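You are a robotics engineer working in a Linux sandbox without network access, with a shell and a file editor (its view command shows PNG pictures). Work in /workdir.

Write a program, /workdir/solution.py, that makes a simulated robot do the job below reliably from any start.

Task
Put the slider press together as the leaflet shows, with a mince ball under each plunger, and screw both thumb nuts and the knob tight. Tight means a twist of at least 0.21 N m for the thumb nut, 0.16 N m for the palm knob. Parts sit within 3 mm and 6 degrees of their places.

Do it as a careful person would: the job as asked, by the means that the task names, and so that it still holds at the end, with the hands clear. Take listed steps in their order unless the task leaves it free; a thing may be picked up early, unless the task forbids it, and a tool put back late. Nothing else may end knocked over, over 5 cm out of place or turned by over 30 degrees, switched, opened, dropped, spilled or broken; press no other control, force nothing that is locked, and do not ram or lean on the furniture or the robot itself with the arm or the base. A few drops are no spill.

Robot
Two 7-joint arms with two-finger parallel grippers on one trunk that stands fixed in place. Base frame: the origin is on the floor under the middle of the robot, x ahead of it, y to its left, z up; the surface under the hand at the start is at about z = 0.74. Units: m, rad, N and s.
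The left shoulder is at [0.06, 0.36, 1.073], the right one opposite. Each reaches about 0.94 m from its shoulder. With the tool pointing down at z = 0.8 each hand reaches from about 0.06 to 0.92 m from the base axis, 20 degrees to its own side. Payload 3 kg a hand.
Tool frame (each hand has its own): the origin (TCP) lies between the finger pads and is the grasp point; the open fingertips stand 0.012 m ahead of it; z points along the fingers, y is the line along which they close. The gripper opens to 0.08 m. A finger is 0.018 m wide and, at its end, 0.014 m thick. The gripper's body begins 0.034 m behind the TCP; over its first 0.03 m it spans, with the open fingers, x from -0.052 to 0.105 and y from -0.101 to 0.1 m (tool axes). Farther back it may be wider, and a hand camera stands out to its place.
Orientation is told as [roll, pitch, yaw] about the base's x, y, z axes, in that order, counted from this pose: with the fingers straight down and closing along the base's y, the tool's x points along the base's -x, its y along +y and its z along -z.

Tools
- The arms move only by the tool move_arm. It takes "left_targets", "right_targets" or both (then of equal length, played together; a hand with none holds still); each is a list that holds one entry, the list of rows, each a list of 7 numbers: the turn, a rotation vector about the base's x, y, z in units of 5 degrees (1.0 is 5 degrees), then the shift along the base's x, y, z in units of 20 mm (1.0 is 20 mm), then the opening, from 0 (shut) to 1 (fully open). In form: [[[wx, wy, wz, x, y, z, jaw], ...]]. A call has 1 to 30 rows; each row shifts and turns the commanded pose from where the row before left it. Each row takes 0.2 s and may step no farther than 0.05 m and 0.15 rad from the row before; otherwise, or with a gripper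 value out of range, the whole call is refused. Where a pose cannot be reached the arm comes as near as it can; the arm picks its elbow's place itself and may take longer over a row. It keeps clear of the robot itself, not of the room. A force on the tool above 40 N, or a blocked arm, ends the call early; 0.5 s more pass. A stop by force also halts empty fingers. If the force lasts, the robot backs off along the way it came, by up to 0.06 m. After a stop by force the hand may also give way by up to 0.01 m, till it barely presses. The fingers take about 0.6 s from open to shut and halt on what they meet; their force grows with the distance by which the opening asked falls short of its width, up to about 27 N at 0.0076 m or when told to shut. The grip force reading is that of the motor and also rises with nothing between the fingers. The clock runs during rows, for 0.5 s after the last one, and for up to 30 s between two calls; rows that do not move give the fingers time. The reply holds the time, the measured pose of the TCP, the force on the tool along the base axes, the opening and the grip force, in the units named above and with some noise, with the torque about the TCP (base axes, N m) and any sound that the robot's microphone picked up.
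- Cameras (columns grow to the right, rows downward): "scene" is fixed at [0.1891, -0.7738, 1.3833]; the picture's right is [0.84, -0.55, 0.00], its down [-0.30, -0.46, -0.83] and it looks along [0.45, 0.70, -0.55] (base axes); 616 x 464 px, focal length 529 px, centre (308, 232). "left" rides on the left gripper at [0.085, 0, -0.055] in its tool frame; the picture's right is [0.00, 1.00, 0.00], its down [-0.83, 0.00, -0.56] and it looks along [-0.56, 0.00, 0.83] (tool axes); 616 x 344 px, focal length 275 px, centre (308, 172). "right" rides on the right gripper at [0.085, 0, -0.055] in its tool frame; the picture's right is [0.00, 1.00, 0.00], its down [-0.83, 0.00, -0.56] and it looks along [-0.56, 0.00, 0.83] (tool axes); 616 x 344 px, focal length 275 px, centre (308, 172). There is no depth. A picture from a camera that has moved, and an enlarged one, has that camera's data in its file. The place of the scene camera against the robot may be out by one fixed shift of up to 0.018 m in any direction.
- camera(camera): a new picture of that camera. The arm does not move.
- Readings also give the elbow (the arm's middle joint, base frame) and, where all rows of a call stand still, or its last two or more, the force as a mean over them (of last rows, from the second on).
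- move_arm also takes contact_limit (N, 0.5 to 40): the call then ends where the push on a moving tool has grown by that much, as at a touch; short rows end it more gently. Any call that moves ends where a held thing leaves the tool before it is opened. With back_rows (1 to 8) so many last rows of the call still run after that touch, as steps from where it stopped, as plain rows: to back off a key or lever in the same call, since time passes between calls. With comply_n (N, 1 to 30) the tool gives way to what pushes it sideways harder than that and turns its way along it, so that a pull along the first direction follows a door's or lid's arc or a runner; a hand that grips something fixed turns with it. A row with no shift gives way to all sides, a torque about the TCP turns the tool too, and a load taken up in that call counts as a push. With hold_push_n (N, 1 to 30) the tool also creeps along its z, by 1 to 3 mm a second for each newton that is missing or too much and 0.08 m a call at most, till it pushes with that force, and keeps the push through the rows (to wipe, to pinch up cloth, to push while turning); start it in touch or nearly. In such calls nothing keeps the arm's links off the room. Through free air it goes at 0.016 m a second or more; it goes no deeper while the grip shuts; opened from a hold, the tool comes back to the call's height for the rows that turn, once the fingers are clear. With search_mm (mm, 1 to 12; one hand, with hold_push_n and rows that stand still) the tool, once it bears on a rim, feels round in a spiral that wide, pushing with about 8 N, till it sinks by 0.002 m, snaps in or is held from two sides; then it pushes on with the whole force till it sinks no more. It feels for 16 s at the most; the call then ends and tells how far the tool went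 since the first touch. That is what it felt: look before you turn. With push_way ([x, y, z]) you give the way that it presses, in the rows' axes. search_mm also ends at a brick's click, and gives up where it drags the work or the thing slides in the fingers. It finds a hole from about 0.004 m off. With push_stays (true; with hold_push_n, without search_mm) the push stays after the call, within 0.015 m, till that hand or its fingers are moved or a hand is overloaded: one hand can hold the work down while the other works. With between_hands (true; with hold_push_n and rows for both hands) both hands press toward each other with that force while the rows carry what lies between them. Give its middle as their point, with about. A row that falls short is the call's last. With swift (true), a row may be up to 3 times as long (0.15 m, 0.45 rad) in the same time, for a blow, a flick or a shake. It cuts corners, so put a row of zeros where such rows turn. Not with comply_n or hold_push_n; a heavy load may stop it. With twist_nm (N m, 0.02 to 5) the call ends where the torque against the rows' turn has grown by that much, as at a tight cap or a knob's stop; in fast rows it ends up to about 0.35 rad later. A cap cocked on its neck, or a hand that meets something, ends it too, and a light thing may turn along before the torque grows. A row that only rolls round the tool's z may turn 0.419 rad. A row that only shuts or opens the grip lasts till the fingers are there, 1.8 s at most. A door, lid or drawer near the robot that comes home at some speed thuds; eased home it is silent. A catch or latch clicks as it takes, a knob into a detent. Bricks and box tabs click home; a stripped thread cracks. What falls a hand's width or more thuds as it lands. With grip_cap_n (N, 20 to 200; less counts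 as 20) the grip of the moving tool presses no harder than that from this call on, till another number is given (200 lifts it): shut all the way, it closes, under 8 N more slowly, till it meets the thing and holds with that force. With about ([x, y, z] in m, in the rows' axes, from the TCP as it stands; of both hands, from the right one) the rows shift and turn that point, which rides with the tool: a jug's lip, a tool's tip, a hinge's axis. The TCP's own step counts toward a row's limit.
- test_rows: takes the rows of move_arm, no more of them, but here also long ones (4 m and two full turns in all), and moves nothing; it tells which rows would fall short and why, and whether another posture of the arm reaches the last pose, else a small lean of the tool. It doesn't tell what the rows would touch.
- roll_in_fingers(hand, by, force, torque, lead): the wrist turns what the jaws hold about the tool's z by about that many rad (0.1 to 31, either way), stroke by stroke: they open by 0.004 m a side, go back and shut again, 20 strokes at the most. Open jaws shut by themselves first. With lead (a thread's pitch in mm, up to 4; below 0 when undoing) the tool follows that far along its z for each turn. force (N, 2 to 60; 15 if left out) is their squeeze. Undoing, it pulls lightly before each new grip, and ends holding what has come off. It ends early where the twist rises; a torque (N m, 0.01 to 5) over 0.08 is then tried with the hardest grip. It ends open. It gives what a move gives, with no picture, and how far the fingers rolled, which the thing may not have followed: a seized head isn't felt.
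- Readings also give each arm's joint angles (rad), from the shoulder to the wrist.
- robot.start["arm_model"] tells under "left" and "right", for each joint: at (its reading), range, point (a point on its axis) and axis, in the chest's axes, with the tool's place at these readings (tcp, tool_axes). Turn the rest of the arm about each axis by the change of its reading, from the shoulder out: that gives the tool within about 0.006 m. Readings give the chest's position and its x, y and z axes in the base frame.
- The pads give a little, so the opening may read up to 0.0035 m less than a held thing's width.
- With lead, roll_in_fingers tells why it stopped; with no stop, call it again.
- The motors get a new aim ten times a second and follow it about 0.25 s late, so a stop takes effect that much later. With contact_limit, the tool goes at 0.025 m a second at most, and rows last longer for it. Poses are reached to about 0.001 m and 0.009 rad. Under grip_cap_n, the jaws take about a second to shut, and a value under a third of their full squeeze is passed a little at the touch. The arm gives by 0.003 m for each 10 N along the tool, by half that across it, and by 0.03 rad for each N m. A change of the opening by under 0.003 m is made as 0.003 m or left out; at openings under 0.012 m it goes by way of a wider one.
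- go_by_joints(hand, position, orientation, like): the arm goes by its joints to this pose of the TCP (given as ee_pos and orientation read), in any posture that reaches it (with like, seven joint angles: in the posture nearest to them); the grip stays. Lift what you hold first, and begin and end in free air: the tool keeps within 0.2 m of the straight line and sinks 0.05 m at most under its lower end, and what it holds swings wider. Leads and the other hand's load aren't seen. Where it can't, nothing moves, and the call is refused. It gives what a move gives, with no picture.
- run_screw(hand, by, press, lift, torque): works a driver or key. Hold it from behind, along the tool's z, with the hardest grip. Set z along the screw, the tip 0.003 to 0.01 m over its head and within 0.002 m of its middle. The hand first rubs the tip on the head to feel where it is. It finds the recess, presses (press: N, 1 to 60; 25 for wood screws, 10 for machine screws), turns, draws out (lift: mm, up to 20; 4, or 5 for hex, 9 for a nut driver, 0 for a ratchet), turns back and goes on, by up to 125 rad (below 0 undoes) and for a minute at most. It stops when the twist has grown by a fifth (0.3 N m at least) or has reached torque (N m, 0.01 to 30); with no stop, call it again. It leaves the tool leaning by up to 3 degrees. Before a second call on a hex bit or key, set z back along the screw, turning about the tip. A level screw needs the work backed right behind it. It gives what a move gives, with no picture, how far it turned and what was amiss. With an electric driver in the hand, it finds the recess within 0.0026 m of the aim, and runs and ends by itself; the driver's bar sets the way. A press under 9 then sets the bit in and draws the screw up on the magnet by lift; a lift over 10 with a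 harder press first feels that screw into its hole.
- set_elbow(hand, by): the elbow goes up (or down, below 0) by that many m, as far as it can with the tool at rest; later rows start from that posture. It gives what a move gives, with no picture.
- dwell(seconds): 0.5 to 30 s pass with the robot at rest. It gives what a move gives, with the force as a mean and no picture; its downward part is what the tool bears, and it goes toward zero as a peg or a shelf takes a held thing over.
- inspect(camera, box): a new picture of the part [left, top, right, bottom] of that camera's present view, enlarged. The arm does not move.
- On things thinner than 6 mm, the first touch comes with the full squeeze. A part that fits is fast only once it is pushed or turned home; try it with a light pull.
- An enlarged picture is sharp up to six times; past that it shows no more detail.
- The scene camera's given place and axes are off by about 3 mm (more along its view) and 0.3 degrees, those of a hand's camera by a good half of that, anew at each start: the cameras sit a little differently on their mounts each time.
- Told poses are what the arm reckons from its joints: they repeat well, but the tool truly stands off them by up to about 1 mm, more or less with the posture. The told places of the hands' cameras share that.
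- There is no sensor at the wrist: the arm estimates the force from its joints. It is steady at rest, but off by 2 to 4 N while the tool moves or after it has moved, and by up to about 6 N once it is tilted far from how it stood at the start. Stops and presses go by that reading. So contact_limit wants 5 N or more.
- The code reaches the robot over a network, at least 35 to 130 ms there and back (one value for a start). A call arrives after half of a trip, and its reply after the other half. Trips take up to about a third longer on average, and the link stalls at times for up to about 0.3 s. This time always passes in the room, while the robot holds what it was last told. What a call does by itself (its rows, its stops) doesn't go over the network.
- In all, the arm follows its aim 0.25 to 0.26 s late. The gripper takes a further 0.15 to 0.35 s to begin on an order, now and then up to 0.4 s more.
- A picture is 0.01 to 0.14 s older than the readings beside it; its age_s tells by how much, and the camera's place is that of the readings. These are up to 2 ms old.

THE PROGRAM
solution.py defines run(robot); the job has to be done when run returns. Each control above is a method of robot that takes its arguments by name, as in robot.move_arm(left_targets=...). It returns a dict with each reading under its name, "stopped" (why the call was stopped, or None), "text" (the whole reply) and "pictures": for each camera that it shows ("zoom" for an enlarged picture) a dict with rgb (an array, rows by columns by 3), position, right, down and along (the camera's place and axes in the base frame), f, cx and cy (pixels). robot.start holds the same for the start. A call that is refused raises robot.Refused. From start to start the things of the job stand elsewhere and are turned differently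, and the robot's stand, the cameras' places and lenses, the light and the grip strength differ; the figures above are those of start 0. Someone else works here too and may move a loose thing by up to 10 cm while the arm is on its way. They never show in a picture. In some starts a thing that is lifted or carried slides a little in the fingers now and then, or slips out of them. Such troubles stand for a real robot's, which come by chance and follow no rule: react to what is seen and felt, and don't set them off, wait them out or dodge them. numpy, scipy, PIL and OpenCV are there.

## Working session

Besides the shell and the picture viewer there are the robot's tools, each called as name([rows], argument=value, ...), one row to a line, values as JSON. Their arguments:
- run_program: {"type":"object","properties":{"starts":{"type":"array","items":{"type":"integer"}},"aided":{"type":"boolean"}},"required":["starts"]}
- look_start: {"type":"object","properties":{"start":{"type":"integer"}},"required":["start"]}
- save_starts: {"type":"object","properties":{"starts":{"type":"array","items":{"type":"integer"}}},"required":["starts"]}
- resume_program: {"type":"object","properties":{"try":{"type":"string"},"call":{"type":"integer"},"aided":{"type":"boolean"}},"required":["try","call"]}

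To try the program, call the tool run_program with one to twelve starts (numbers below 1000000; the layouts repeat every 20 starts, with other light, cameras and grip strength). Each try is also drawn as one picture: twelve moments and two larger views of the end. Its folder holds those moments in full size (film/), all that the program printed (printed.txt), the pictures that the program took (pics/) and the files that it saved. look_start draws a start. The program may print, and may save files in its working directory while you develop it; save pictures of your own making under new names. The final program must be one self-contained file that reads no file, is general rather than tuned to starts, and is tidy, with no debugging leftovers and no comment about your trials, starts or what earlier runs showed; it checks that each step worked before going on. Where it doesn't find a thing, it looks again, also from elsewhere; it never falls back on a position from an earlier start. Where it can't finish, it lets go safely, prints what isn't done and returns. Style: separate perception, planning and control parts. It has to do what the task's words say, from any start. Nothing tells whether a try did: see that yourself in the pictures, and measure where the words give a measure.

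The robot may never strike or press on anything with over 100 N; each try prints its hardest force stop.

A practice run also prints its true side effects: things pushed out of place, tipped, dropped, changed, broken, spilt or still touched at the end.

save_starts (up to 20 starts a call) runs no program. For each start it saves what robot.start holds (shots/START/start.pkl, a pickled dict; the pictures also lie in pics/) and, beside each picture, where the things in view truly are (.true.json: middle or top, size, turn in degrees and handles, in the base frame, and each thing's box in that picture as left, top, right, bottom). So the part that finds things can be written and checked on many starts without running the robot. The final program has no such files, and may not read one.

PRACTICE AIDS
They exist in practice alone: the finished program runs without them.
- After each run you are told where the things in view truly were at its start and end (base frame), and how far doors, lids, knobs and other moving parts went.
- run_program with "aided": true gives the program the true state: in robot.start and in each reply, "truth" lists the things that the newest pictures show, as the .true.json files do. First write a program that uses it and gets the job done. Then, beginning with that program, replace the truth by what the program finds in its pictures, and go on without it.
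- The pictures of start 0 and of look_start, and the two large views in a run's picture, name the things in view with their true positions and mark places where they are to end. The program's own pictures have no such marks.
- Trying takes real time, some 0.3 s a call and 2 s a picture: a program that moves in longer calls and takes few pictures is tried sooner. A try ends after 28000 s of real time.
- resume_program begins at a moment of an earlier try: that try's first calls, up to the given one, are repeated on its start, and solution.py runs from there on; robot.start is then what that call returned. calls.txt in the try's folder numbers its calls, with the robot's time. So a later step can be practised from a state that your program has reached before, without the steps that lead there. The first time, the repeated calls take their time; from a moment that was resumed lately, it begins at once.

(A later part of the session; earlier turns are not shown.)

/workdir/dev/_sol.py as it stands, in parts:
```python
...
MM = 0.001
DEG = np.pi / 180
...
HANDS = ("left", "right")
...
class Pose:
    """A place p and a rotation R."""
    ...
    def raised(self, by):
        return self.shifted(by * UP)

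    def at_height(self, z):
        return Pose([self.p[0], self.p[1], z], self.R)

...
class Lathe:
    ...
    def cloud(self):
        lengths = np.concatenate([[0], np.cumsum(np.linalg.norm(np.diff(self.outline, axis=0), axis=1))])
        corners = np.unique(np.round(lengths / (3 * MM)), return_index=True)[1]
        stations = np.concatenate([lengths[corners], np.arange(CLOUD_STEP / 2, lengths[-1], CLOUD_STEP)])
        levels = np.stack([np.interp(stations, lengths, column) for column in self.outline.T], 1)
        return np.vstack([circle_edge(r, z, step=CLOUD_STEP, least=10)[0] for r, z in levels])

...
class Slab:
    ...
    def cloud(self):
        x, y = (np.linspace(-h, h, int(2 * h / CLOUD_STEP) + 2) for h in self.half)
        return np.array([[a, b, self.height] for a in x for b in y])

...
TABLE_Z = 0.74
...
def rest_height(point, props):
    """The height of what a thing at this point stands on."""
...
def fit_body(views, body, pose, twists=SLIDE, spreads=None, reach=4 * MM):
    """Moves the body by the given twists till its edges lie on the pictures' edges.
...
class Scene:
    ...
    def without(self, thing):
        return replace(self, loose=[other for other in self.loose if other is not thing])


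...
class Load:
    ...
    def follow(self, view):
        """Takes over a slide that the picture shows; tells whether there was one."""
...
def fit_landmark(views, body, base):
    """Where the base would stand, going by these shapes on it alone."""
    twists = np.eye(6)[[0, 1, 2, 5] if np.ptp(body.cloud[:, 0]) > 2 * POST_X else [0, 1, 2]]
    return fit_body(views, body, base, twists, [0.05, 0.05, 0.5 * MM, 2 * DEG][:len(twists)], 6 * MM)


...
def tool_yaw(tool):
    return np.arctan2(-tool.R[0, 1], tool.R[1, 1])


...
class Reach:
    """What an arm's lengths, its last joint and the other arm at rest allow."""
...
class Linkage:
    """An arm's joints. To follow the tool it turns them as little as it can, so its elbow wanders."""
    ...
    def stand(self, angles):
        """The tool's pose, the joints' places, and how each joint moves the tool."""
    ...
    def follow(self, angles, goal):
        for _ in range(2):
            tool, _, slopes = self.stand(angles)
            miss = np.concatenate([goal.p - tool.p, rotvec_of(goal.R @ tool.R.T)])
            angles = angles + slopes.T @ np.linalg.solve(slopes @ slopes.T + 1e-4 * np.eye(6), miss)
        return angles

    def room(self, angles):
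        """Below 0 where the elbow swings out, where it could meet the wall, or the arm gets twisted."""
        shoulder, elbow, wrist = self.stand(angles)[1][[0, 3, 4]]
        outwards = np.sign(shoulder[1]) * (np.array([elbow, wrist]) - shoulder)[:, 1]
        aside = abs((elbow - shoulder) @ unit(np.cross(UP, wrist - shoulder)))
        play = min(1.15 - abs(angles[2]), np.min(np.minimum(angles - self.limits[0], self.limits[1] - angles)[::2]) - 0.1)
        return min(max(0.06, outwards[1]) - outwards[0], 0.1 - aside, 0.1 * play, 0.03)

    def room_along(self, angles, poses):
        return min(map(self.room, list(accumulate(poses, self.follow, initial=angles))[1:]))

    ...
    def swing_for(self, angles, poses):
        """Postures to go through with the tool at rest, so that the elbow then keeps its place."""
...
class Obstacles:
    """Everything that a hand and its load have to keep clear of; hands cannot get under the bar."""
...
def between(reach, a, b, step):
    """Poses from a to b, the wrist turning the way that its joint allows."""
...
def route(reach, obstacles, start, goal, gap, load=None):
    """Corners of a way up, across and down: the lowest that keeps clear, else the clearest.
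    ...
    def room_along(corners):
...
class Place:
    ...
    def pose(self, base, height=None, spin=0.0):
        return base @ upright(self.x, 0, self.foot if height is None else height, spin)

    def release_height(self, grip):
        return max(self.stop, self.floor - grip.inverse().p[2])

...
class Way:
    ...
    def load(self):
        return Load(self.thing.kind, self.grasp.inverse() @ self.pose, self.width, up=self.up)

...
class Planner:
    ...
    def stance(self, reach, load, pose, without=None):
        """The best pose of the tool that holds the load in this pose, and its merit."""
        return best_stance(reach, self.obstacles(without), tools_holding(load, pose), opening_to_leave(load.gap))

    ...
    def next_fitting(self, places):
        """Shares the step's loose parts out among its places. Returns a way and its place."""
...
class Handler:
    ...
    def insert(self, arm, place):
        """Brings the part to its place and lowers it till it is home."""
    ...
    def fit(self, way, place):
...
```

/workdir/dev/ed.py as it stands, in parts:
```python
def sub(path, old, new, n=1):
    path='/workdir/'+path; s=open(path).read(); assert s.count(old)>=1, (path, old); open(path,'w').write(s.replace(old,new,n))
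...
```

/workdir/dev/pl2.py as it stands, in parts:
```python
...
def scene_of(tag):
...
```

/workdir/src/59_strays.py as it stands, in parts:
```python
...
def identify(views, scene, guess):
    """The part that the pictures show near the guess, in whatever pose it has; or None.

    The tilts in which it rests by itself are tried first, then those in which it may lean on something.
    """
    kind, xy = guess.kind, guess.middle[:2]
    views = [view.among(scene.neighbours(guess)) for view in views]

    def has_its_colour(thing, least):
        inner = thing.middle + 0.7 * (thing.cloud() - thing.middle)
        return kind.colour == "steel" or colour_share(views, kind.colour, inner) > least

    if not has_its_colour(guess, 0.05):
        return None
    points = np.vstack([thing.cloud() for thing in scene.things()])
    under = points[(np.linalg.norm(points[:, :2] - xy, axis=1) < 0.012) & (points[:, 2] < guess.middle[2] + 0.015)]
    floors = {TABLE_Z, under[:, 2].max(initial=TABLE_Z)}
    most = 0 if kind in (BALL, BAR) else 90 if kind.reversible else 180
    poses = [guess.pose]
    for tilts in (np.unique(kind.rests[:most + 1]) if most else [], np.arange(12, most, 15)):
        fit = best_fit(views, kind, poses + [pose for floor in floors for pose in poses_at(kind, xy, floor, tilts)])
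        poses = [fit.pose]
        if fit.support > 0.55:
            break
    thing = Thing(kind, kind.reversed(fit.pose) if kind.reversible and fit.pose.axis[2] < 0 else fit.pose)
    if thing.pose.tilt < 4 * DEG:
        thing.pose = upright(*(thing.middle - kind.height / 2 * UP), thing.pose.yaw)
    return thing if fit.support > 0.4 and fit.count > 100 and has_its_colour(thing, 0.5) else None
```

```bash
cd /workdir; cat src/30_parts.py | sed -n 1,128p; cat dev/ed.py; cat dev/inject.py
```

```text
@dataclass(eq=False)
class Kind:
    """A kind of part, and the material that it shows.

    While it stands, the fingers take it where it is width wide, the TCP hold above its foot.
    Otherwise they take it where it is widest, waist above its foot.
    """
    name: str
    body: Body
    height: float
    colour: str
    width: float = 0.0
    hold: float = 0.0
    waist: float = 0.0
    round: bool = False
    reversible: bool = False

    @cached_property
    def girth(self):
        return 2 * self.body.cloud[:, 0].max()

    @cached_property
    def rests(self):
        """For each whole degree of tilt: the tilt in which the part comes to rest from there."""
        heights = self.body.members[0][0].mass_heights()
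        tilts = np.arange(181)
        for _ in range(180):
            near = np.clip(tilts[:, None] + [0, -1, 1], 0, 180)
            tilts = near[np.arange(181), heights[near].argmin(1)]
        return tilts

    def laid(self, xy, tilt, yaw, floor):
        """The pose in which the part touches the floor, its middle over the spot."""
        pose = Pose([*xy, 0], turn(yaw * UP) @ turn([0, tilt, 0])) @ Pose(-self.height / 2 * UP)
        return pose.raised(floor - min(pose.apply(self.body.cloud)[:, 2].min(), pose.p[2]))

    def reversed(self, pose):
        return pose @ Pose(self.height * UP, turn([np.pi, 0, 0]))


@dataclass(eq=False)
class Thing:
    kind: Kind
    pose: Pose

    @property
    def middle(self):
        return self.pose.apply(self.kind.height / 2 * UP)

    @property
    def stands(self):
        return self.pose.tilt < 20 * DEG or not self.kind.round

    def cloud(self):
        return self.pose.apply(self.kind.body.cloud)


def part(name, colour, shape, width, hold, waist, reversible=False):
    return Kind(name, alone(shape), shape.bounds()[1, 2], colour, width * MM, hold * MM, waist * MM, True, reversible)


TABLE_Z = 0.74
BASE_TOP = 18 * MM
SEAT_PITCH = 80 * MM
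POST_X = 135 * MM
BAR_FOOT = 116 * MM

SEAT = Lathe([(23.1, 0), (26.3, 0), (26.3, 2.5), (25.8, 3), (23.9, 3), (23.1, 2.2), (23.1, 0)],
             creases=(2, 3, 4, 5), rim=False)
POST = Lathe([(0, 0), (5, 0), (5, 119), (4, 120), (4, 136.2), (3.2, 137), (0, 137)], creases=(4, 5))
STUD = rod(4, 12)
BASE = Kind("base", Body([(Slab(320, 100, 16), (0, 0, 0))]
                         + [(SEAT, (k * SEAT_PITCH, 0, BASE_TOP)) for k in (-1, 0, 1)]
                         + [(POST, (k * POST_X, 0, BASE_TOP)) for k in (-1, 1)]), 155 * MM, "black")
POSTS = Body(BASE.body.members[-2:])
DISC = part("lifter disc", "white", width=52.6, hold=16.5, waist=9, shape=Lathe(
    [(0, 0), (22.3, 0), (22.3, 3), (26.3, 3), (26.3, 11), (25.3, 12), (0, 12)], creases=(1, 3, 4, 5)))
RING = part("mould ring", "steel", width=60, hold=58, waist=56, reversible=True, shape=Lathe(
    [(27, 0), (30, 0), (30, 66), (27, 66), (27, 0)], creases=(1, 2, 3)))
BALL = part("mince ball", "warm", width=41, hold=27, waist=20.5, shape=Lathe(
    [(20.5 * np.sin(a), 20.5 - 20.5 * np.cos(a)) for a in np.linspace(0, np.pi, 25)], smooth=range(25)))
PLUNGER = part("plunger", "purple", width=18, hold=34, waist=8, shape=Lathe(
    [(0, 0), (25, 0), (26, 1), (26, 11), (25, 12), (9, 12), (9, 40), (8, 41), (0, 41)], creases=(1, 2, 3, 4, 6, 7)))
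SPRING = part("spring", "steel", width=24, hold=99, waist=86, reversible=True, shape=Coil(
    9.7, 3.9, [(0, 2.8), (0.25, 3.2), (1, 6.4), (9, 91.6), (9.75, 94.8), (10, 95.2)]))
BAR = Kind("press bar", Body([(Slab(310, 36, 14, holes=(-135, 135), hole_radius=9), (0, 0, 0)),
                              (STUD, (0, 0, 14 * MM))]), 14 * MM, "steel", width=36 * MM, hold=14.5 * MM)
BUSH = part("guide bush", "brass", width=28, hold=25.5, waist=17, shape=Lathe(
    [(5.4, 0), (7.4, 0), (8.4, 1), (8.4, 12), (13.3, 12), (14, 12.7), (14, 20.3), (13.3, 21), (6.2, 21),
     (5.4, 20.2), (5.4, 0)], creases=(0, 1, 2, 4, 5, 6, 7, 8, 9)))
NUT = part("thumb nut", "black", width=31.3, hold=16, waist=13, shape=Lathe(
    [(4.2, 0), (10, 0), (10, 5), (15.4, 5), (16.2, 5.8), (16.2, 16.2), (15.4, 17), (5, 17), (4.2, 16.2), (4.2, 0)],
    creases=(0, 1, 3, 4, 5, 6, 7, 8)))
KNOB = part("palm knob", "warm", width=44, hold=33, waist=30.5, shape=Lathe(
    [(0, 0), (11.8, 0), (11.8, 13), (21.5, 25), (21.5, 35.6), (20.4, 38), (18, 39.8), (11.8, 42.2), (0, 43.5)],
    creases=(1,), smooth=range(3, 8)))

PARTS = {DISC: 3, RING: 3, BALL: 3, PLUNGER: 3, SPRING: 2, BAR: 1, BUSH: 2, NUT: 2, KNOB: 1}

PLATE = Kind("plate", alone(Lathe([(0, 0), (65, 0), (96, 12), (96, 14), (80, 10), (65, 5), (0, 5)])),
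             14 * MM, "white")
STAND = Kind("peg stand", Body([(Slab(130, 44, 8), (0, 0, 0))]
                               + [(rod(7, 32), (k * 40 * MM, 0, 8 * MM)) for k in (-1, 1)]), 40 * MM, "warm")
LEAFLET_WIDTH = 420 * MM
LEAFLET = Kind("leaflet", alone(Slab(304, LEAFLET_WIDTH / MM, 4)), 4 * MM, "white")
LEAFLET_LEANING = Pose([75 * MM, 0, 132 * MM], turn([0, -60.5 * DEG, 0]))
CAMERA_PLACE = np.array([0.085, 0.0, -0.055])


def rest_height(point, props):
    """The height of what a thing at this point stands on."""
    for prop in props:
        x, y, _ = prop.pose.local(point)
        if prop.kind is STAND and abs(x) < 0.068 and abs(y) < 0.025:
            return TABLE_Z + 8 * MM
        if prop.kind is PLATE and np.hypot(x, y) < 0.095:
            return TABLE_Z + np.interp(np.hypot(x, y), [0.065, 0.095], [5 * MM, 14 * MM])
    return TABLE_Z


def finger_hulls(gap):
    """Convex pieces, in the tool's frame, that together cover the fingers with a small margin."""
    pad = box_corners(np.array([[-11, -2, -8], [11, 16.5, 14]]))
    shank = np.vstack([box_corners(np.array([[-12, 8, -9], [12, 18, -5]])),
                       box_corners(np.array([[-13, 14, -36], [13, 30, -26]]))])
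    return [(piece * MM + [0, gap / 2, 0]) * [1, side, 1] for piece in (pad, shank) for side in (1, -1)]
def sub(path, old, new, n=1):
    path='/workdir/'+path; s=open(path).read(); assert s.count(old)>=1, (path, old); open(path,'w').write(s.replace(old,new,n))
def cut(path, start, end, new=''):
    path='/workdir/'+path; s=open(path).read(); a=s.index(start); b=s.index(end,a) if end else len(s); open(path,'w').write(s[:a]+new+s[b:])
C='src/70_control.py'; H='src/80_handling.py'; M='src/58_measuring.py'; P='src/60_planning.py'; CH='src/62_choosing.py'; J='src/90_job.py'; F='src/55_finding.py'; L='src/75_looking.py'; K='src/30_parts.py'

# ---- dev: let parts fall on purpose, somewhere high on their way ----
_inj = dict(rng=None, todo=None, armed=False)
_insert0, _move0 = Handler.insert, Arm.move
def _insert(self, arm, place):
    if _inj['rng'] is None:
        _inj['rng'] = np.random.default_rng(int(self.scene.base.p[0] * 1e6)); kinds = [DISC, RING, PLUNGER, BUSH, NUT, KNOB, SPRING, BALL, BAR]
        _inj['todo'] = [kinds[i] for i in _inj['rng'].permutation(INJECT)[:NDROP]]
    left = PARTS[place.kind] - sum(p.kind is place.kind for p in self.scene.done)
    _inj['armed'] = place.kind in _inj['todo'] and _inj['rng'].random() < 1 / left
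    try: _insert0(self, arm, place)
    finally: _inj['armed'] = False
def _move(self, *corners, step=0.036):
    if _inj['armed'] and self.load and len(corners) > 1:
        _inj['armed'] = False; _inj['todo'].remove(self.load.kind)
        rows, end = self.rows_through(corners, step); z = self.aim.p[2] + 0.02 * np.cumsum([r[5] for r in rows])
        high = [i for i in range(len(rows)) if z[i] > min(TABLE_Z + 0.11, z.max() - .001)]
        k = int(_inj['rng'].choice(high)); rows = (rows + [[0.] * 7] * 3)[:k + 3]
        for r in rows[max(k - 1, 0):]: r[6] = min(1, (self.gap + .02) / .08)
        self.link.play({self.hand: rows}); self.aim = self.reckoned; self.want_opening(self.gap)
        raise Mishap('INJECTED drop of %s at %s' % (self.load.kind.name, _mm(self.tool.p).round()))
    _move0(self, *corners, step=step)
Handler.insert, Arm.move = _insert, _move
```

```bash
cd /workdir; grep -n "cannot follow" -B12 runs/031_start19/trace.txt | cut -c1-200 | head -70
```

```text
358-[606 828]     move l [312.5 254.1  35. ] F [2.  1.9 0.5] Tz0.09 gap17.3 gf40 
359-[607 828]     fit#104 held plunger sup0.64 n312 d [-0.2 -0.9 -0.2] rot [ 0.2 -0.   0. ]
360-[607 828]     fit#105 held plunger sup0.64 n313 d [-0. -0. -0.] rot [ 0.1 -0.  -0. ]
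361-[608 830]     move l [314.2 254.5  55.9] F [ 1.   2.3 -2.4] Tz-0.03 gap17.3 gf41 
362-[608 830] INSERT plunger 0.08
363-[609 831]     SWING 6
364-[610 832]     go_b l [314.6 254.2  66. ] F [ 2.   1.5 -0.2] Tz0.07 gap17.3 gf41 
365-[611 833]     go_b l [314.6 254.2  66.1] F [ 2.   1.5 -0.2] Tz0.06 gap17.3 gf41 
366-[612 835]     go_b l [314.6 254.2  66.1] F [ 2.1  1.5 -0.3] Tz0.06 gap17.0 gf40 
367-[613 837]     go_b l [314.6 254.2  66.1] F [ 2.   1.5 -0.3] Tz0.07 gap17.0 gf41 
368-[614 839]     go_b l [314.6 254.2  66.1] F [ 2.1  1.5 -0.1] Tz0.08 gap17.0 gf41 
369-[615 842]     go_b l [314.6 254.2  66.1] F [ 2.1  1.5 -0.3] Tz0.08 gap17.0 gf40 
370:[616 842] MISHAP the left arm cannot follow its way
--
382-[647 878] TAKE plunger left [330.2 250.  739.3] yaw-23 lean0 tilt0
383-[650 885]     fit#108 part plunger sup0.61 n441 d [ 1.1 -0.6 -0.6] rot [0. 0. 0.]
384-[652 889]     move l [327.7 247.3  35.2] F [ 2.6  1.1 -0.5] Tz0.15 gap32.4 gf0 
385-[652 889]     feel short0.8 drift [  0.4  -0.2 -24.5]
386-[653 889]     fit#109 part plunger sup0.62 n802 d [-0.4 -0.   0.8] rot [0. 0. 0.]
387-[654 890]     lineup 1 [-0.3 -0.2 -0.4] [-0.3 -0.3 -0.3] yaw-23
388-[655 891]     move l [327.8 247.3  33.2] F [ 2.3  1.1 -0.4] Tz-0.12 gap18.0 gf41 
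389-[656 891]     fit#110 held plunger sup0.58 n241 d [ 0.1 -0.7  0.1] rot [-0.2  0.   0. ]
390-[656 891]     fit#111 held plunger sup0.58 n241 d [-0.  0. -0.] rot [-0. -0. -0.]
391-[657 893]     move l [327.6 246.9  52.9] F [ 0.6  0.7 -1.5] Tz0.05 gap18.0 gf41 
392-[657 893] INSERT plunger 0.08
393-[658 894]     SWING 0
394:[659 894] MISHAP the left arm cannot follow its way
--
426-[710 944] TAKE plunger left [330.7 250.7 739.2] yaw-22 lean0 tilt0
427-[713 950]     fit#114 part plunger sup0.60 n441 d [ 0.9 -0.8 -0.6] rot [0. 0. 0.]
428-[715 955]     move l [329.4 247.   35. ] F [2.2 2.2 1. ] Tz0.13 gap31.7 gf0 
429-[715 955]     feel short0.4 drift [  0.    0.  -26.1]
430-[716 955]     fit#115 part plunger sup0.50 n799 d [-0.6  0.2  1.3] rot [0. 0. 0.]
431-[718 957]     lineup 2 [ 0.9 -0.1  1. ] [-0.1 -0.1  0.2] yaw-22
432-[719 958]     move l [330.5 247.6  34.2] F [1.3 3.4 0.5] Tz-0.05 gap18.0 gf41 
433-[720 958]     fit#116 held plunger sup0.46 n250 d [0.1 0.3 0.2] rot [-0.2 -0.  -0. ]
434-[720 958]     fit#117 held plunger sup0.46 n250 d [0. 0. 0.] rot [-0.2  0.   0. ]
435-[721 959]     move l [331.4 247.3  54.5] F [ 1.8  1.8 -1.1] Tz0.16 gap18.0 gf41 
436-[721 959] INSERT plunger 0.08
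437-[722 960]     SWING 0
438:[723 960] MISHAP the left arm cannot follow its way
```

```bash
cd /workdir; ls dev; cat dev/lib.py | head -30; cat dev/fits.py | head -30; ls runs/031_start19; grep -n "SURVEY" runs/031_start19/trace.txt | cut -c1-150; sed -n 370,382p runs/031_start19/trace.txt | cut -c1-200;  sed -n 394,426p runs/031_start19/trace.txt | cut -c1-200; sed -n 438,470p runs/031_start19/trace.txt | cut -c1-200
```

```text
80_old.py
_sol.py
build.sh
col.py
cov.py
d2.py
dims1.py
dr.py
e1.py
e10.py
e11.py
e12.py
e13.py
e14.py
e2.py
e3.py
e4.py
e5.py
e6.py
e7.py
e8.py
e9.py
ed.py
ev.sh
fits.py
h1.py
id1.py
id2.py
ik1.py
ik2.py
inject.py
lib.py
map.py
mkr.py
p1.py
p2.py
p3.py
p4.py
pl1.py
pl2.py
probe.py
r.py
rc.py
resume.py
scene_0.pkl
scene_1.pkl
scene_10.pkl
scene_11.pkl
scene_2.pkl
scene_3.pkl
scene_4.pkl
scene_5.pkl
scene_6.pkl
scene_7.pkl
scene_8.pkl
scene_9.pkl
sheet.py
src_ctx2
src_old_006
st1.py
sv1.py
sv2.py
t.py
t1.py
tr.sh
trace.py
w1.py
xlib.py
import glob,sys,os
sys.path.insert(0,'/workdir/dev')
from sheet import *
import sheet as _s
_src=''.join(open(f).read() for f in sorted(glob.glob('/workdir/src/*.py')))
open('/workdir/dev/_sol.py','w').write(_src)
from _sol import *
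np.set_printoptions(precision=4,suppress=True,linewidth=160)
MOUNT=Pose(CAMERA_PLACE,np.array([[0,1,0],[-0.8271,0,-0.5621],[-0.5621,0,0.8271]]).T)
def mkview(l,corr=None):
    h=l['hand']
    return View(l['pic'],h,MOUNT,l['gap'][h],corr or Pose())
def overlay(view,items,scale=1,gain=1.3,crop=None,mask=True):
    im=(255*(view.rgb/255.)**(1/gain)).astype(np.uint8)
    if mask: im[view.covered>0,2]=np.minimum(255,im[view.covered>0,2].astype(int)+50)
    im=cv2.resize(im,None,fx=scale,fy=scale,interpolation=cv2.INTER_CUBIC)
    for body,pose in items:
        p,_=body.visible_edges(pose.local(view.eye)); uv=view.project(pose.apply(p))[0]
        for u,v in uv:
            u,v=int((u+.5)*scale),int((v+.5)*scale)
            if 0<=u<im.shape[1] and 0<=v<im.shape[0]: im[v,u]=(255,0,0)
    return im
from lib import *
def loadfits(run): return pickle.load(open(rundir(run)+'/fits.pkl','rb'))
def img(v): return cv2.imdecode(v['jpg'],1)
def toview(v):
    R=v['cam'][1]; P=dict(rgb=img(v),position=v['cam'][0],right=R[:,0],down=R[:,1],along=R[:,2],f=v['f'],cx=v['centre'][0]+.5,cy=v['centre'][1]+.5)
    w=View(P,v['hand'],MOUNT,0.08,Pose()); w.tool=Pose(*v['tool']); w.covered=np.unpackbits(v['cov']).reshape(w.covered.shape); return w
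if __name__=='__main__':
    D=loadfits(sys.argv[1]); ims=[];tags=[]
    for i in eval(sys.argv[2]):
        f=D['fits'][i]
        for vi,pts in list(zip(f['views'],f['pts']))[-int(sys.argv[5]) if len(sys.argv)>5 else 0:]:
            w=toview(D['views'][vi]); im=(255*(w.rgb/255.)**(1/1.3)).astype(np.uint8)
            uv=w.project(pts)[0]
            for u,v in uv[w.shows(uv)]: cv2.circle(im,(int(round(u)),int(round(v))),1,(255,0,0),-1)
            ims.append(im); tags.append(f"#{i} {f['name']}")
    sheet(ims,int(sys.argv[3]) if len(sys.argv)>3 else 3,float(sys.argv[4]) if len(sys.argv)>4 else .7,tags=tags)
calls.txt
film
film.png
fits.pkl
pics
printed.txt
solution.py
trace.txt
1:[41 56] SURVEY base [543.9  -6.5 740. ] 87.9 missing {} [] guesses []
14:[72 106] SURVEY base [545.4  -3.5 740. ] 88.0 missing {} [] guesses [('disc', [514, 263, 746]), ('disc', [948, -168, 766]), ('disc', [888, -174, 76
80:[181 240] SURVEY base [543.7  -6.8 740. ] 87.8 missing {} [] guesses [('bar', [451, 31, 747])]
97:[224 300] SURVEY base [543.9  -6.5 740. ] 87.9 missing {'ring': 1} [] guesses [('ring', [336, -30, 770]), ('ring', [524, 72, 810]), ('ring', [508, 
211:[389 527] SURVEY base [544.8  -3.5 738.5] 88.1 missing {} [] guesses [('ball', [412, -88, 760]), ('ball', [408, 346, 760]), ('ball', [306, 4, 760]
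307:[538 707] SURVEY base [543.6  -6.5 738.3] 88.0 missing {'plunger': 1} [] guesses [('plunger', [596, 24, 766]), ('plunger', [536, 30, 840])]
381:[647 878] SURVEY base [543.7  -6.2 737.7] 88.1 missing {} [] guesses []
425:[710 944] SURVEY base [545.2  -3.1 737.7] 88.3 missing {} [] guesses []
473:[775 1014] SURVEY base [543.6  -6.3 737.7] 88.0 missing {} [] guesses []
564:[905 1169] SURVEY base [543.5  -6.2 737.2] 88.1 missing {} [] guesses []
569:[925 1191] SURVEY base [544.5  -3.2 737.2] 88.8 missing {} [] guesses []
571:[944 1212] SURVEY base [543.5  -6.1 737.2] 88.3 missing {} [] guesses []
578:[966 1237] SURVEY base [543.7  -6.3 737.2] 88.1 missing {} [] guesses []
580:[985 1257] SURVEY base [544.7  -3.1 737.2] 88.7 missing {} [] guesses []
582:[1004 1278] SURVEY base [543.1  -6.1 737.2] 88.2 missing {} [] guesses []
588:[1025 1301] SURVEY base [543.6  -6.1 737.2] 88.1 missing {} [] guesses []
590:[1044 1321] SURVEY base [544.6  -3.1 737.2] 88.7 missing {} [] guesses []
[616 842] MISHAP the left arm cannot follow its way
[617 843]     move l [314.2 254.3  86.2] F [1.1 2.3 0.2] Tz-0.01 gap17.0 gf41 
[617 843] PUTDOWN plunger None
[620 845]     fit#106 held plunger sup0.61 n307 d [-0.1 -0.  -0.2] rot [0.5 0.  0. ]
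[622 848]     move l [328.9 248.2  35.3] F [1.6 1.5 0.2] Tz-0.04 gap16.8 gf41 stopped in row 6 (left hand): TOUCH
[622 848]     feel short0.3 drift [ -0.1  -0.2 -15.7]
[623 849]     move l [328.9 248.1  35.3] F [1.8 1.5 0.5] Tz-0.04 gap25.0 gf0 
[625 850]     fit#107 part plunger sup0.74 n449 d [ 0.2  0.  -0. ] rot [0. 0. 0.]
[635 864]     SWING 2
[636 866]     go_b l [333.6 357.6 351.5] F [ 2.2  0.8 -0.8] Tz-0.02 gap79.9 gf0 
[637 867]     go_b l [332.7 358.2 351.8] F [ 1.6  0.8 -0.7] Tz0.01 gap79.9 gf0 
[647 878] SURVEY base [543.7  -6.2 737.7] 88.1 missing {} [] guesses []
[647 878] TAKE plunger left [330.2 250.  739.3] yaw-23 lean0 tilt0
[659 894] MISHAP the left arm cannot follow its way
[660 895]     move l [327.5 245.8  82.1] F [ 2.   1.3 -1.7] Tz0.04 gap18.0 gf41 
[660 895] PUTDOWN plunger None
[661 896]     SWING 8
[662 897]     go_b l [327.2 246.2  82. ] F [ 1.4  2.1 -0.5] Tz0.04 gap18.0 gf42 
[663 898]     go_b l [327.2 245.9  82.2] F [ 1.6  2.3 -0.8] Tz-0.07 gap18.0 gf41 
[664 899]     go_b l [327.2 246.1  82.6] F [2.  1.8 0.5] Tz0.22 gap18.0 gf41 
[665 900]     go_b l [327.2 246.2  82.5] F [ 1.   1.5 -0.4] Tz0.13 gap18.0 gf41 
[666 901]     go_b l [327.6 246.4  82.2] F [ 1.4  2.6 -0.7] Tz0.16 gap18.0 gf42 
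[667 902]     go_b l [327.1 245.8  82.2] F [ 1.2  2.8 -1.1] Tz0.06 gap18.0 gf40 
[668 903]     go_b l [327.2 245.6  82.2] F [ 1.7  1.8 -1.7] Tz0.10 gap18.0 gf41 
[669 903]     go_b l [327.2 245.7  82.2] F [ 1.7  1.7 -1.6] Tz0.13 gap18.0 gf41 
[672 906]     fit#112 held plunger sup0.63 n241 d [-0.1 -0.2 -0.1] rot [ 0.3 -0.  -0. ]
[674 909]     move l [329.  248.4  33.2] F [1.4 1.1 1.4] Tz0.12 gap18.0 gf41 
[674 909]     feel short0.4 drift [  0.   -0.3 -15.7]
[675 910]     move l [329.  248.4  33.2] F [1.5 1.  1.7] Tz0.11 gap25.9 gf0 
[677 912]     fit#113 part plunger sup0.63 n447 d [1.1 0.3 0.2] rot [0. 0. 0.]
[678 912]     SWING 8
[679 914]     go_b l [328.2 248.7  75.6] F [1.8 1.9 0.4] Tz0.10 gap25.9 gf0 
[680 915]     go_b l [328.5 248.4  75.6] F [ 2.5  1.  -0.3] Tz0.06 gap25.9 gf0 
[681 916]     go_b l [328.5 248.8  75.6] F [ 2.   2.5 -0.2] Tz0.08 gap25.9 gf0 
[682 916]     go_b l [328.5 248.8  75.5] F [ 2.   2.6 -0.3] Tz0.07 gap25.9 gf0 
[683 917]     go_b l [328.5 248.8  75.5] F [ 2.   2.6 -0.4] Tz0.08 gap25.9 gf0 
[684 918]     go_b l [328.5 248.8  75.5] F [ 2.   2.6 -0.3] Tz0.08 gap25.9 gf0 
[685 919]     go_b l [328.5 248.8  75.5] F [ 2.1  2.5 -0.3] Tz0.07 gap25.9 gf0 
[686 919]     go_b l [328.5 248.8  75.5] F [ 2.1  2.6 -0.4] Tz0.07 gap25.9 gf0 
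[687 923]     SWING 4
[688 924]     go_b l [422.2 378.5 360.4] F [1.1 1.7 0.5] Tz0.00 gap25.9 gf0 
[689 925]     go_b l [422.2 378.8 360.4] F [1.1 2.4 0.1] Tz-0.05 gap25.9 gf0 
[690 926]     go_b l [422.4 378.5 360.6] F [1.7 1.8 0.3] Tz0.10 gap25.9 gf0 
[691 927]     go_b l [421.6 378.8 361.1] F [1.8 0.7 0.6] Tz0.19 gap25.9 gf0 
[710 944] SURVEY base [545.2  -3.1 737.7] 88.3 missing {} [] guesses []
[710 944] TAKE plunger left [330.7 250.7 739.2] yaw-22 lean0 tilt0
[723 960] MISHAP the left arm cannot follow its way
[724 962]     move l [333.1 246.1  85.5] F [ 1.5  0.9 -0.1] Tz0.17 gap18.0 gf41 
[724 962] PUTDOWN plunger None
[725 963]     SWING 7
[726 964]     go_b l [333.7 246.6  85.3] F [1.2 1.1 1.1] Tz0.13 gap18.0 gf41 
[727 965]     go_b l [333.6 246.6  85.1] F [1.  0.6 0.9] Tz0.05 gap18.0 gf40 
[728 966]     go_b l [333.2 246.5  85.7] F [2.  2.2 1.1] Tz0.08 gap18.0 gf41 
[729 967]     go_b l [333.3 246.1  85.7] F [ 1.8  2.3 -0.7] Tz0.06 gap18.0 gf42 
[730 968]     go_b l [333.2 246.   85.7] F [2.2 1.8 0.4] Tz0.07 gap18.0 gf41 
[731 969]     go_b l [333.4 246.1  85.6] F [1.1 2.  0.7] Tz0.04 gap18.0 gf42 
[732 970]     go_b l [333.4 246.3  85.8] F [0.4 1.8 0.8] Tz0.03 gap18.0 gf42 
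[735 973]     fit#118 held plunger sup0.52 n250 d [-0.2 -0.5 -0.3] rot [ 0.8 -0.  -0. ]
[735 973]     fit#119 held plunger sup0.61 n245 d [ 0.3 -0.3 -1.1] rot [ 0.2 -0.9  0. ]
[735 973]     SLID [ 1.8 -0.2 34.1] tilt0.8
[736 973]     fit#120 held plunger sup0.61 n244 d [-0. -0. -0.] rot [ 0.3 -0.  -0. ]
[738 976]     move l [331.5 247.1  34.1] F [1.4 1.  2. ] Tz0.13 gap18.0 gf41 
[738 976]     feel short0.7 drift [  0.3   0.4 -14.8]
[739 977]     move l [331.5 247.1  33.2] F [0.9 1.  0.6] Tz0.13 gap25.9 gf0 
[741 978]     fit#121 part plunger sup0.58 n440 d [-0.2 -0.1 -0.2] rot [0. 0. 0.]
[742 979]     SWING 10
[743 980]     go_b l [331.2 246.7  75.8] F [0.9 2.6 0.2] Tz0.06 gap25.9 gf0 
[744 981]     go_b l [330.7 246.6  75.8] F [ 1.3  2.8 -0.3] Tz0.10 gap25.9 gf0 
[745 982]     go_b l [331.6 246.9  76. ] F [1.1 1.4 0.6] Tz-0.04 gap25.9 gf0 
[746 983]     go_b l [331.7 246.8  76. ] F [0.7 2.7 1.1] Tz0.17 gap25.9 gf0 
[747 984]     go_b l [330.9 246.4  75.9] F [2.1 2.  1.1] Tz0.10 gap25.9 gf0 
[748 985]     go_b l [331.1 246.7  75.8] F [1.8 2.  0.3] Tz0.13 gap25.9 gf0 
[749 986]     go_b l [331.  246.3  75.9] F [1.  2.8 1.3] Tz0.04 gap25.9 gf0 
[750 987]     go_b l [331.1 246.3  75.9] F [1.5 1.9 1.6] Tz0.15 gap25.9 gf0 
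[751 988]     go_b l [331.2 246.6  75.7] F [1.1 2.5 1.6] Tz0.02 gap25.9 gf0 
[752 990]     go_b l [331.1 246.5  75.8] F [1.4 1.1 0.5] Tz0.08 gap25.9 gf0 
[762 1000]     SWING 2
[763 1002]     go_b l [356.8 367.2 351.2] F [1.  1.2 0.1] Tz-0.02 gap79.9 gf0 
[764 1003]     go_b l [356.  366.1 352.1] F [1.  2.9 0.8] Tz-0.04 gap79.9 gf0 
```

```bash
cd /workdir; for r in runs/031_start19 runs/031_start8 runs/031_start11 runs/031_start14; do echo $r; grep " mark " $r/trace.txt | sed -E 's/.*d \[ *([-0-9.]+) +([-0-9.]+) +([-0-9.]+) *\].*/\3/' | tr '\n' ' '; echo; grep SURVEY $r/trace.txt | awk '{print $7}' | tr '\n' ' '; echo; grep SEATED $r/trace.txt | sed -E 's/.*SEATED ([a-z]+) true-\[ *([-0-9.]+) +([-0-9.]+) +([-0-9.]+) *\].*/\1:\4/' | tr '\n' ' '; echo; done; cat src/55_finding.py | sed -n 1,60p
```

```text
runs/031_start19
0.3 0.2 -0.6 -0.8 0.9 1.4 1. 0.2 0.1 -1.2 0.7 0.6 -0.2 0. 
740. 740. 740. 740. 738.5] 738.3] 737.7] 737.7] 737.7] 737.2] 737.2] 737.2] 737.2] 737.2] 737.2] 737.2] 737.2] 
disc:0.4 disc:0.6 disc:0. ring:-0.8 ring:0.1 ring:1.5 ball:2. ball:2.2 ball:2.3 plunger:1.7 plunger:2.3 plunger:2.9 spring:3.2 spring:3.2 
runs/031_start8
0.4 0.2 -0.8 0.3 0.6 -0.5 -0.4 0.1 -0.1 1.1 -0.4 0.4 0.1 -0.1 -0.3 0.3 -0.4 -0.1 0.1 -0.1 0.2 -0.2 -0.2 
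-113.8 -115.3 -115.6 -114.9 -114.4 -114.9 -114.7 
disc:0.4 disc:0.6 disc:-0.2 ring:0.2 ring:0.8 ring:0.3 ball:-0.7 ball:-0.5 ball:-0.6 plunger:1. plunger:0.5 spring:-16.7 spring:1.5 bar:6.9 bush:1.9 bush:1.5 [888 1363]     SEATED nut  [914 1556]     SEATED nut  [1065 1945]     SEATED knob  
runs/031_start11
-1.2 -0. -0.2 0.6 -0.1 -0.6 -0.3 0.5 -0.3 -0.2 0.5 0.4 -0.2 -0.1 0.4 -0.3 0.3 -0.5 -0.7 -0.5 0.5 0.4 -0.4 -0.3 0.2 
740. 741.4] 741.4] 740.7] 739.8] 740.2] 741.3] 740.9] 740.9] 740.9] 
disc:-1.2 disc:-1.2 disc:-1.4 ring:-0.8 ring:-0.9 ring:-1.4 ball:-2.2 ball:-1.7 ball:-2. plunger:-0.7 plunger:-0.2 plunger:0.2 spring:0.4 spring:0.3 bar:6.3 bush:-99.3 bush:0.6 [919 1427]     SEATED nut  [1099 1858]     SEATED nut  [1191 2158]     SEATED knob  
runs/031_start14
0.5 -0.3 0.5 0.2 -0.2 0.7 -0.7 0.5 
-122.7 -123.2 -122.5 -122.9 -123. -122.6 -122.9 -123.1 -122.4 -122.9 -123. -122.5 -122.6 
disc:0.5 disc:0.2 disc:0.7 ring:0.9 ring:0.6 ring:1.3 ball:0. ball:0.5 


@dataclass
class Room:
    """What stands still: the table's top (its middle and half sizes) and the leaflet's foot."""
    table: Pose
    half: np.ndarray
    leaflet: Pose

    def is_open(self, xy, margin=0.012):
        """Which spots lie on the table, and not under or behind the leaflet."""
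        def local(pose):
            return (xy - pose.p[:2]) @ pose.R[:2, :2]

        area = np.all(np.abs(local(self.table)) < self.half - margin, -1)
        if self.leaflet is not None:
            back, aside = np.moveaxis(local(self.leaflet), -1, 0)
            area &= (back < -0.005) | (np.abs(aside) > LEAFLET_WIDTH / 2 + 0.005)
        return area


def find_room(table_map):
    green = table_map.layer("green", 0.0)
    patches, _ = ndimage.label(cv2.erode(np.uint8(green > 0.6), np.ones((7, 7), np.uint8)))
    top = patches == np.argmax(np.bincount(patches.ravel())[1:]) + 1
    middle, size, angle = cv2.minAreaRect(np.float32(table_map.xy[top]))
    yaw = wrap(angle * DEG, np.pi / 2)
    size = np.array(size if abs(wrap(angle * DEG - yaw, np.pi)) < 0.1 else size[::-1])
    room = Room(upright(*middle, TABLE_Z, yaw), size / 2 + 3 * table_map.CELL, None)
    half = LEAFLET_WIDTH / MM / 2
    score, yaws = table_map.pattern(
        1 - green, [(0, 60, -half, half)],
        [(-20, 0, -half, half), (0, 50, half, half + 60), (0, 50, -half - 60, -half)], np.arange(-45, 46, 2.5) * DEG)
    for place, _, cell in table_map.peaks(score * room.is_open(table_map.xy, 0.05), 0.55, 1, 1):
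        room.leaflet = upright(*place, TABLE_Z, yaws[cell])
    return room


def turning(axis, about, pose):
    """The twist that turns the pose about a line through the point."""
    return np.concatenate([np.cross(axis, pose.p - about), axis])


def fit_part(views, thing, reach, lift=1.2 * MM, spins=1, tilt=0.0):
    """Fits a thing that rests on something; lift and tilt tell how far off these may be.

    A spring's wire only fits at the right spin about its axis, so that many spins are tried.
    """
    kind, pose = thing.kind, thing.pose
    twists, spreads = list(SLIDE_AND_LIFT), [0.05, 0.05, lift]
    lying = abs(pose.axis[2]) < 0.9
    if lying or not kind.round:
        twists.append(turning(UP, thing.middle, pose))
        spreads.append(0.2)
    if lying:
        twists.append(turning(unit(np.cross(UP, pose.axis)), thing.middle, pose))
        spreads.append(0.1)
    elif tilt:
        twists += [turning(axis, thing.middle, pose) for axis in np.eye(3)[:2]]
        spreads += [tilt, tilt]
```

```bash
cd /workdir; python3 - <<'E'
import sys; sys.path.insert(0,'dev')
from ed import *
sub(M,'''    return fit_body(views, body, base, twists, [0.05, 0.05, 0.5 * MM, 2 * DEG][:len(twists)], 6 * MM)''','''    return fit_body(views, body, base.at_height(TABLE_Z), twists, [0.05, 0.05, 0.5 * MM, 2 * DEG][:len(twists)], 6 * MM)''')
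sub('src/59_strays.py','''    return thing if fit.support > 0.4''','''    lowest = thing.cloud()[:, 2].min()
    floor = min(TABLE_Z, rest_height(thing.middle, scene.props), key=lambda floor: abs(floor - lowest))
    if lowest < floor + 2.5 * MM:
        thing.pose = thing.pose.raised(floor - lowest)
    return thing if fit.support > 0.4''')
E
cat dev/ik2.py | head -40; ls shots | head -30; head -c 1500 runs/031_start19/calls.txt; sed -n 655,660p runs/031_start19/calls.txt | cut -c1-900
```

```text
from lib import *
import time
log,model=pickle.load(open('/workdir/runs/023_start17/ik.pkl','rb'))
np.set_printoptions(precision=2,suppress=True,linewidth=200)
class Linkage:
    def __init__(self, model, chest):
        self.at, self.limits = np.array(model["at"]), np.array(model["range"]).T
        self.points, self.axes = chest.apply(model["point"]), unit(model["axis"]) @ chest.R.T
        self.tool = chest @ Pose(model["tcp"], Rotation.from_matrix(np.transpose(model["tool_axes"])).as_matrix())
    def at_angles(self, q):
        motion, points, axes = Pose(), [], []
        for point, axis, R in zip(self.points, self.axes, turn((q - self.at)[:, None] * self.axes)):
            points.append(motion.apply(point)); axes.append(motion.R @ axis)
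            motion = motion @ Pose(point - R @ point, R)
        tool = motion @ self.tool
        return tool, np.array(points), np.hstack([np.cross(axes, tool.p - points), axes]).T
    def follow(self, q, goal, n=2):
        for _ in range(n):
            tool, _, J = self.at_angles(q)
            e = np.concatenate([goal.p - tool.p, rotvec_of(goal.R @ tool.R.T)])
            q = np.clip(q + J.T @ np.linalg.solve(J @ J.T + 1e-4 * np.eye(6), e), *self.limits)
        return q
K=Linkage(model['left'],Pose([0,0,1.073])); r=Reach('left')
q=log[0][3]; prev=Pose(*log[0][1:3]); t=time.time()
for i,(tag,p,R,qq,e) in enumerate(log):
    for g in between(r,prev,Pose(p,R),0.036): q=K.follow(q,g)
    prev=Pose(p,R)
    if i+1==len(log) or log[i+1][0]!=tag:
        print(tag,'dq',q-qq,'delb',(K.at_angles(q)[1][3]-e)*1000,'fk',(K.at_angles(qq)[0].p-p)*1000); q=qq
print(time.time()-t)
0
1
10
11
12
13
14
15
16
17
18
19
2
3
4
5
6
7
8
9
1 2.2 s move_arm
2 2.3 s camera
3 2.4 s camera
4 4.5 s move_arm
5 4.5 s camera
6 4.6 s camera
7 6.1 s move_arm
8 6.2 s camera
9 6.2 s camera
10 9.2 s move_arm
11 9.2 s camera
12 9.3 s camera
13 11.4 s move_arm
14 11.4 s camera
15 11.5 s camera
16 13.0 s move_arm
17 13.1 s camera
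18 13.1 s camera
19 16.3 s move_arm
20 25.1 s move_arm
21 25.1 s inspect
22 27.4 s move_arm
23 27.5 s inspect
24 29.6 s move_arm
25 29.7 s inspect
26 33.4 s move_arm
27 33.5 s inspect
28 35.4 s move_arm
29 35.4 s inspect
30 38.4 s move_arm
31 42.9 s move_arm
32 42.9 s inspect
33 45.9 s move_arm
34 45.9 s inspect
35 48.1 s move_arm
36 48.1 s inspect
37 51.1 s move_arm
38 51.1 s inspect
39 52.9 s move_arm
40 52.9 s inspect
41 56.3 s move_arm
42 70.0 s test_rows
43 73.1 s move_arm
44 73.2 s inspect
45 74.6 s move_arm
46 76.1 s move_arm
47 76.2 s inspect
48 77.9 s move_arm
49 78.0 s inspect
50 79.3 s move_arm
51 79.9 s test_rows
52 84.3 s move_arm
53 86.8 s move_arm
54 90.5 s move_arm
55 90.7 s camera
56 90.8 s camera
57 92.9 s move_arm
58 92.9 s camera
59 93.0 s camera
60 94.5 s move_arm
61 94.5 s camera
62 94.6 s camera
63 97.7 s move_arm
64 97.8 s camera
65 97.8 s camera
66 100.0 s move_arm
67 100.0 s camera
68 100.1 s camera
69 102.2 s move_arm
70 102.3 s camera
71 102.3 s camera
72 105.7 s move_arm
73 110.4 s test_rows
74 113.3 s move_arm
75 113.4 s inspect
76 113.5 s test_rows
77 117.0 s move_arm
78 117.1 s inspect
79 117.2 s test_rows
80 120.8 s move_arm
81 120.8 s inspect
82 128.9 s test_rows
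83 1655 891.1 s move_arm
656 891.2 s inspect
657 892.6 s move_arm
658 893.7 s move_arm
659 893.8 s test_rows
660 895.1 s move_arm
```

```bash
cd /workdir/dev; cat > lk1.py <<'E'
from pl2 import *
np.set_printoptions(precision=2,suppress=True,linewidth=200)
st=pickle.load(open('/workdir/shots/19/start.pkl','rb'))
def linkage(h): return Linkage(st['arm_model'][h],Pose(st['chest position'],np.transpose(st['chest axes'])))
def go(Lk,r,q,a,corners):
    poses=[a]
    for c in corners: poses+=between(r,poses[-1],c,0.04)
    return poses
if __name__=='__main__':
    sc,steps=scene_of('31:19:6'); R=[Reach(h) for h in HANDS]; P=Planner(sc,R)
    places=[p for p in steps[3] if p not in sc.done]; w,pl=P.next_fitting(places); r=w.reach; Lk=linkage(r.hand)
    print(w.grasp.p,tool_yaw(w.grasp)/DEG)
    q=np.array(st[r.hand+'_joint angles']); t=Lk.stand(q)[0]
    for c in ([r.rest],[w.grasp.raised(.06),w.grasp.raised(.02)]):
        poses=go(Lk,r,q,t,c); sw=Lk.swing_for(q,poses); q=sw[-1] if sw else q
        for p in poses: q=Lk.follow(q,p)
        t=poses[-1]; print(len(sw),q,Lk.room(q))
    sc2=sc.without(w.thing); stance,_=Planner(sc2,R).stance(r,w.load,pl.pose(sc.base,pl.release_height(w.load.grip)))
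    print(stance.p,tool_yaw(stance)/DEG)
    goal=stance.raised(pl.mouth+.022+.04-pl.stop)
    cs=route(r,Obstacles(sc2),t,goal,w.width,w.load)
    for c in cs: print(c.p,round(tool_yaw(c)/DEG))
    poses=go(Lk,r,q,t,cs+[stance]); sw=Lk.swing_for(q,poses); print(len(sw),Lk.room_along(q,poses)); q=sw[-1] if sw else q
    for p in poses:
        q=Lk.follow(q,p); print(p.p,q,Lk.stand(q)[1][3],round(Lk.room(q),3))
    print(Lk.limits)
E
python3 lk1.py 2>&1 | cut -c1-170 | head -60
```

```text
[0.33 0.25 0.77] -22.595975784137693
0 [ 0.   -0.61 -0.05  2.58 -0.03  1.18 -0.03] 0.03
0 [ 0.3   0.08  0.05  3.02 -0.1   0.04  0.06] 0.03
[0.55 0.07 0.84] -61.93630359056116
[0.33 0.25 0.8 ] -23
[0.47 0.14 0.8 ] -48
[0.47 0.14 0.95] -48
[0.55 0.07 0.95] -62
[0.55 0.07 0.92] -62
0 0.03
[0.33 0.25 0.79] [ 0.3   0.08  0.05  3.02 -0.1   0.04  0.06] [0.16 0.32 1.38] 0.03
[0.33 0.25 0.8 ] [ 0.25  0.03  0.13  3.03 -0.04  0.08  0.02] [0.14 0.33 1.39] 0.03
[0.36 0.23 0.8 ] [ 0.26  0.08  0.14  2.93 -0.09  0.13 -0.  ] [0.16 0.32 1.38] 0.03
[0.39 0.2  0.8 ] [ 0.27  0.14  0.15  2.83 -0.12  0.18 -0.04] [0.18 0.32 1.37] 0.03
[0.41 0.18 0.8 ] [ 0.27  0.2   0.16  2.72 -0.14  0.23 -0.09] [0.19 0.31 1.37] 0.03
[0.44 0.16 0.8 ] [ 0.28  0.26  0.17  2.61 -0.16  0.28 -0.15] [0.21 0.3  1.36] 0.03
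[0.47 0.14 0.8 ] [ 0.28  0.32  0.19  2.5  -0.18  0.33 -0.2 ] [0.23 0.3  1.35] 0.03
[0.47 0.14 0.84] [ 0.24  0.22  0.24  2.51 -0.12  0.42 -0.25] [0.2  0.31 1.36] 0.03
[0.47 0.14 0.88] [ 0.22  0.11  0.27  2.51 -0.06  0.52 -0.29] [0.17 0.31 1.38] 0.03
[0.47 0.14 0.92] [ 0.21  0.02  0.28  2.5  -0.01  0.62 -0.33] [0.14 0.32 1.39] 0.03
[0.47 0.14 0.95] [ 0.21 -0.07  0.29  2.48  0.03  0.72 -0.36] [0.11 0.32 1.39] 0.03
[0.49 0.12 0.95] [ 0.22  0.02  0.29  2.37 -0.01  0.74 -0.4 ] [0.14 0.32 1.39] 0.03
[0.52 0.09 0.95] [ 0.22  0.11  0.3   2.26 -0.05  0.77 -0.44] [0.17 0.31 1.38] 0.03
[0.55 0.07 0.95] [ 0.23  0.2   0.31  2.14 -0.08  0.81 -0.49] [0.19 0.3  1.37] 0.03
[0.55 0.07 0.92] [ 0.24  0.27  0.3   2.16 -0.12  0.73 -0.47] [0.21 0.3  1.36] 0.03
[0.55 0.07 0.88] [ 0.25  0.34  0.28  2.17 -0.15  0.65 -0.44] [0.23 0.29 1.34] 0.03
[0.55 0.07 0.84] [ 0.27  0.42  0.26  2.17 -0.19  0.57 -0.42] [0.25 0.29 1.33] 0.03
[[-2.86 -1.73 -2.86  0.1  -2.86 -0.58 -3.65]
 [ 2.86  1.73  2.86  3.04  2.86  3.12  2.08]]
```

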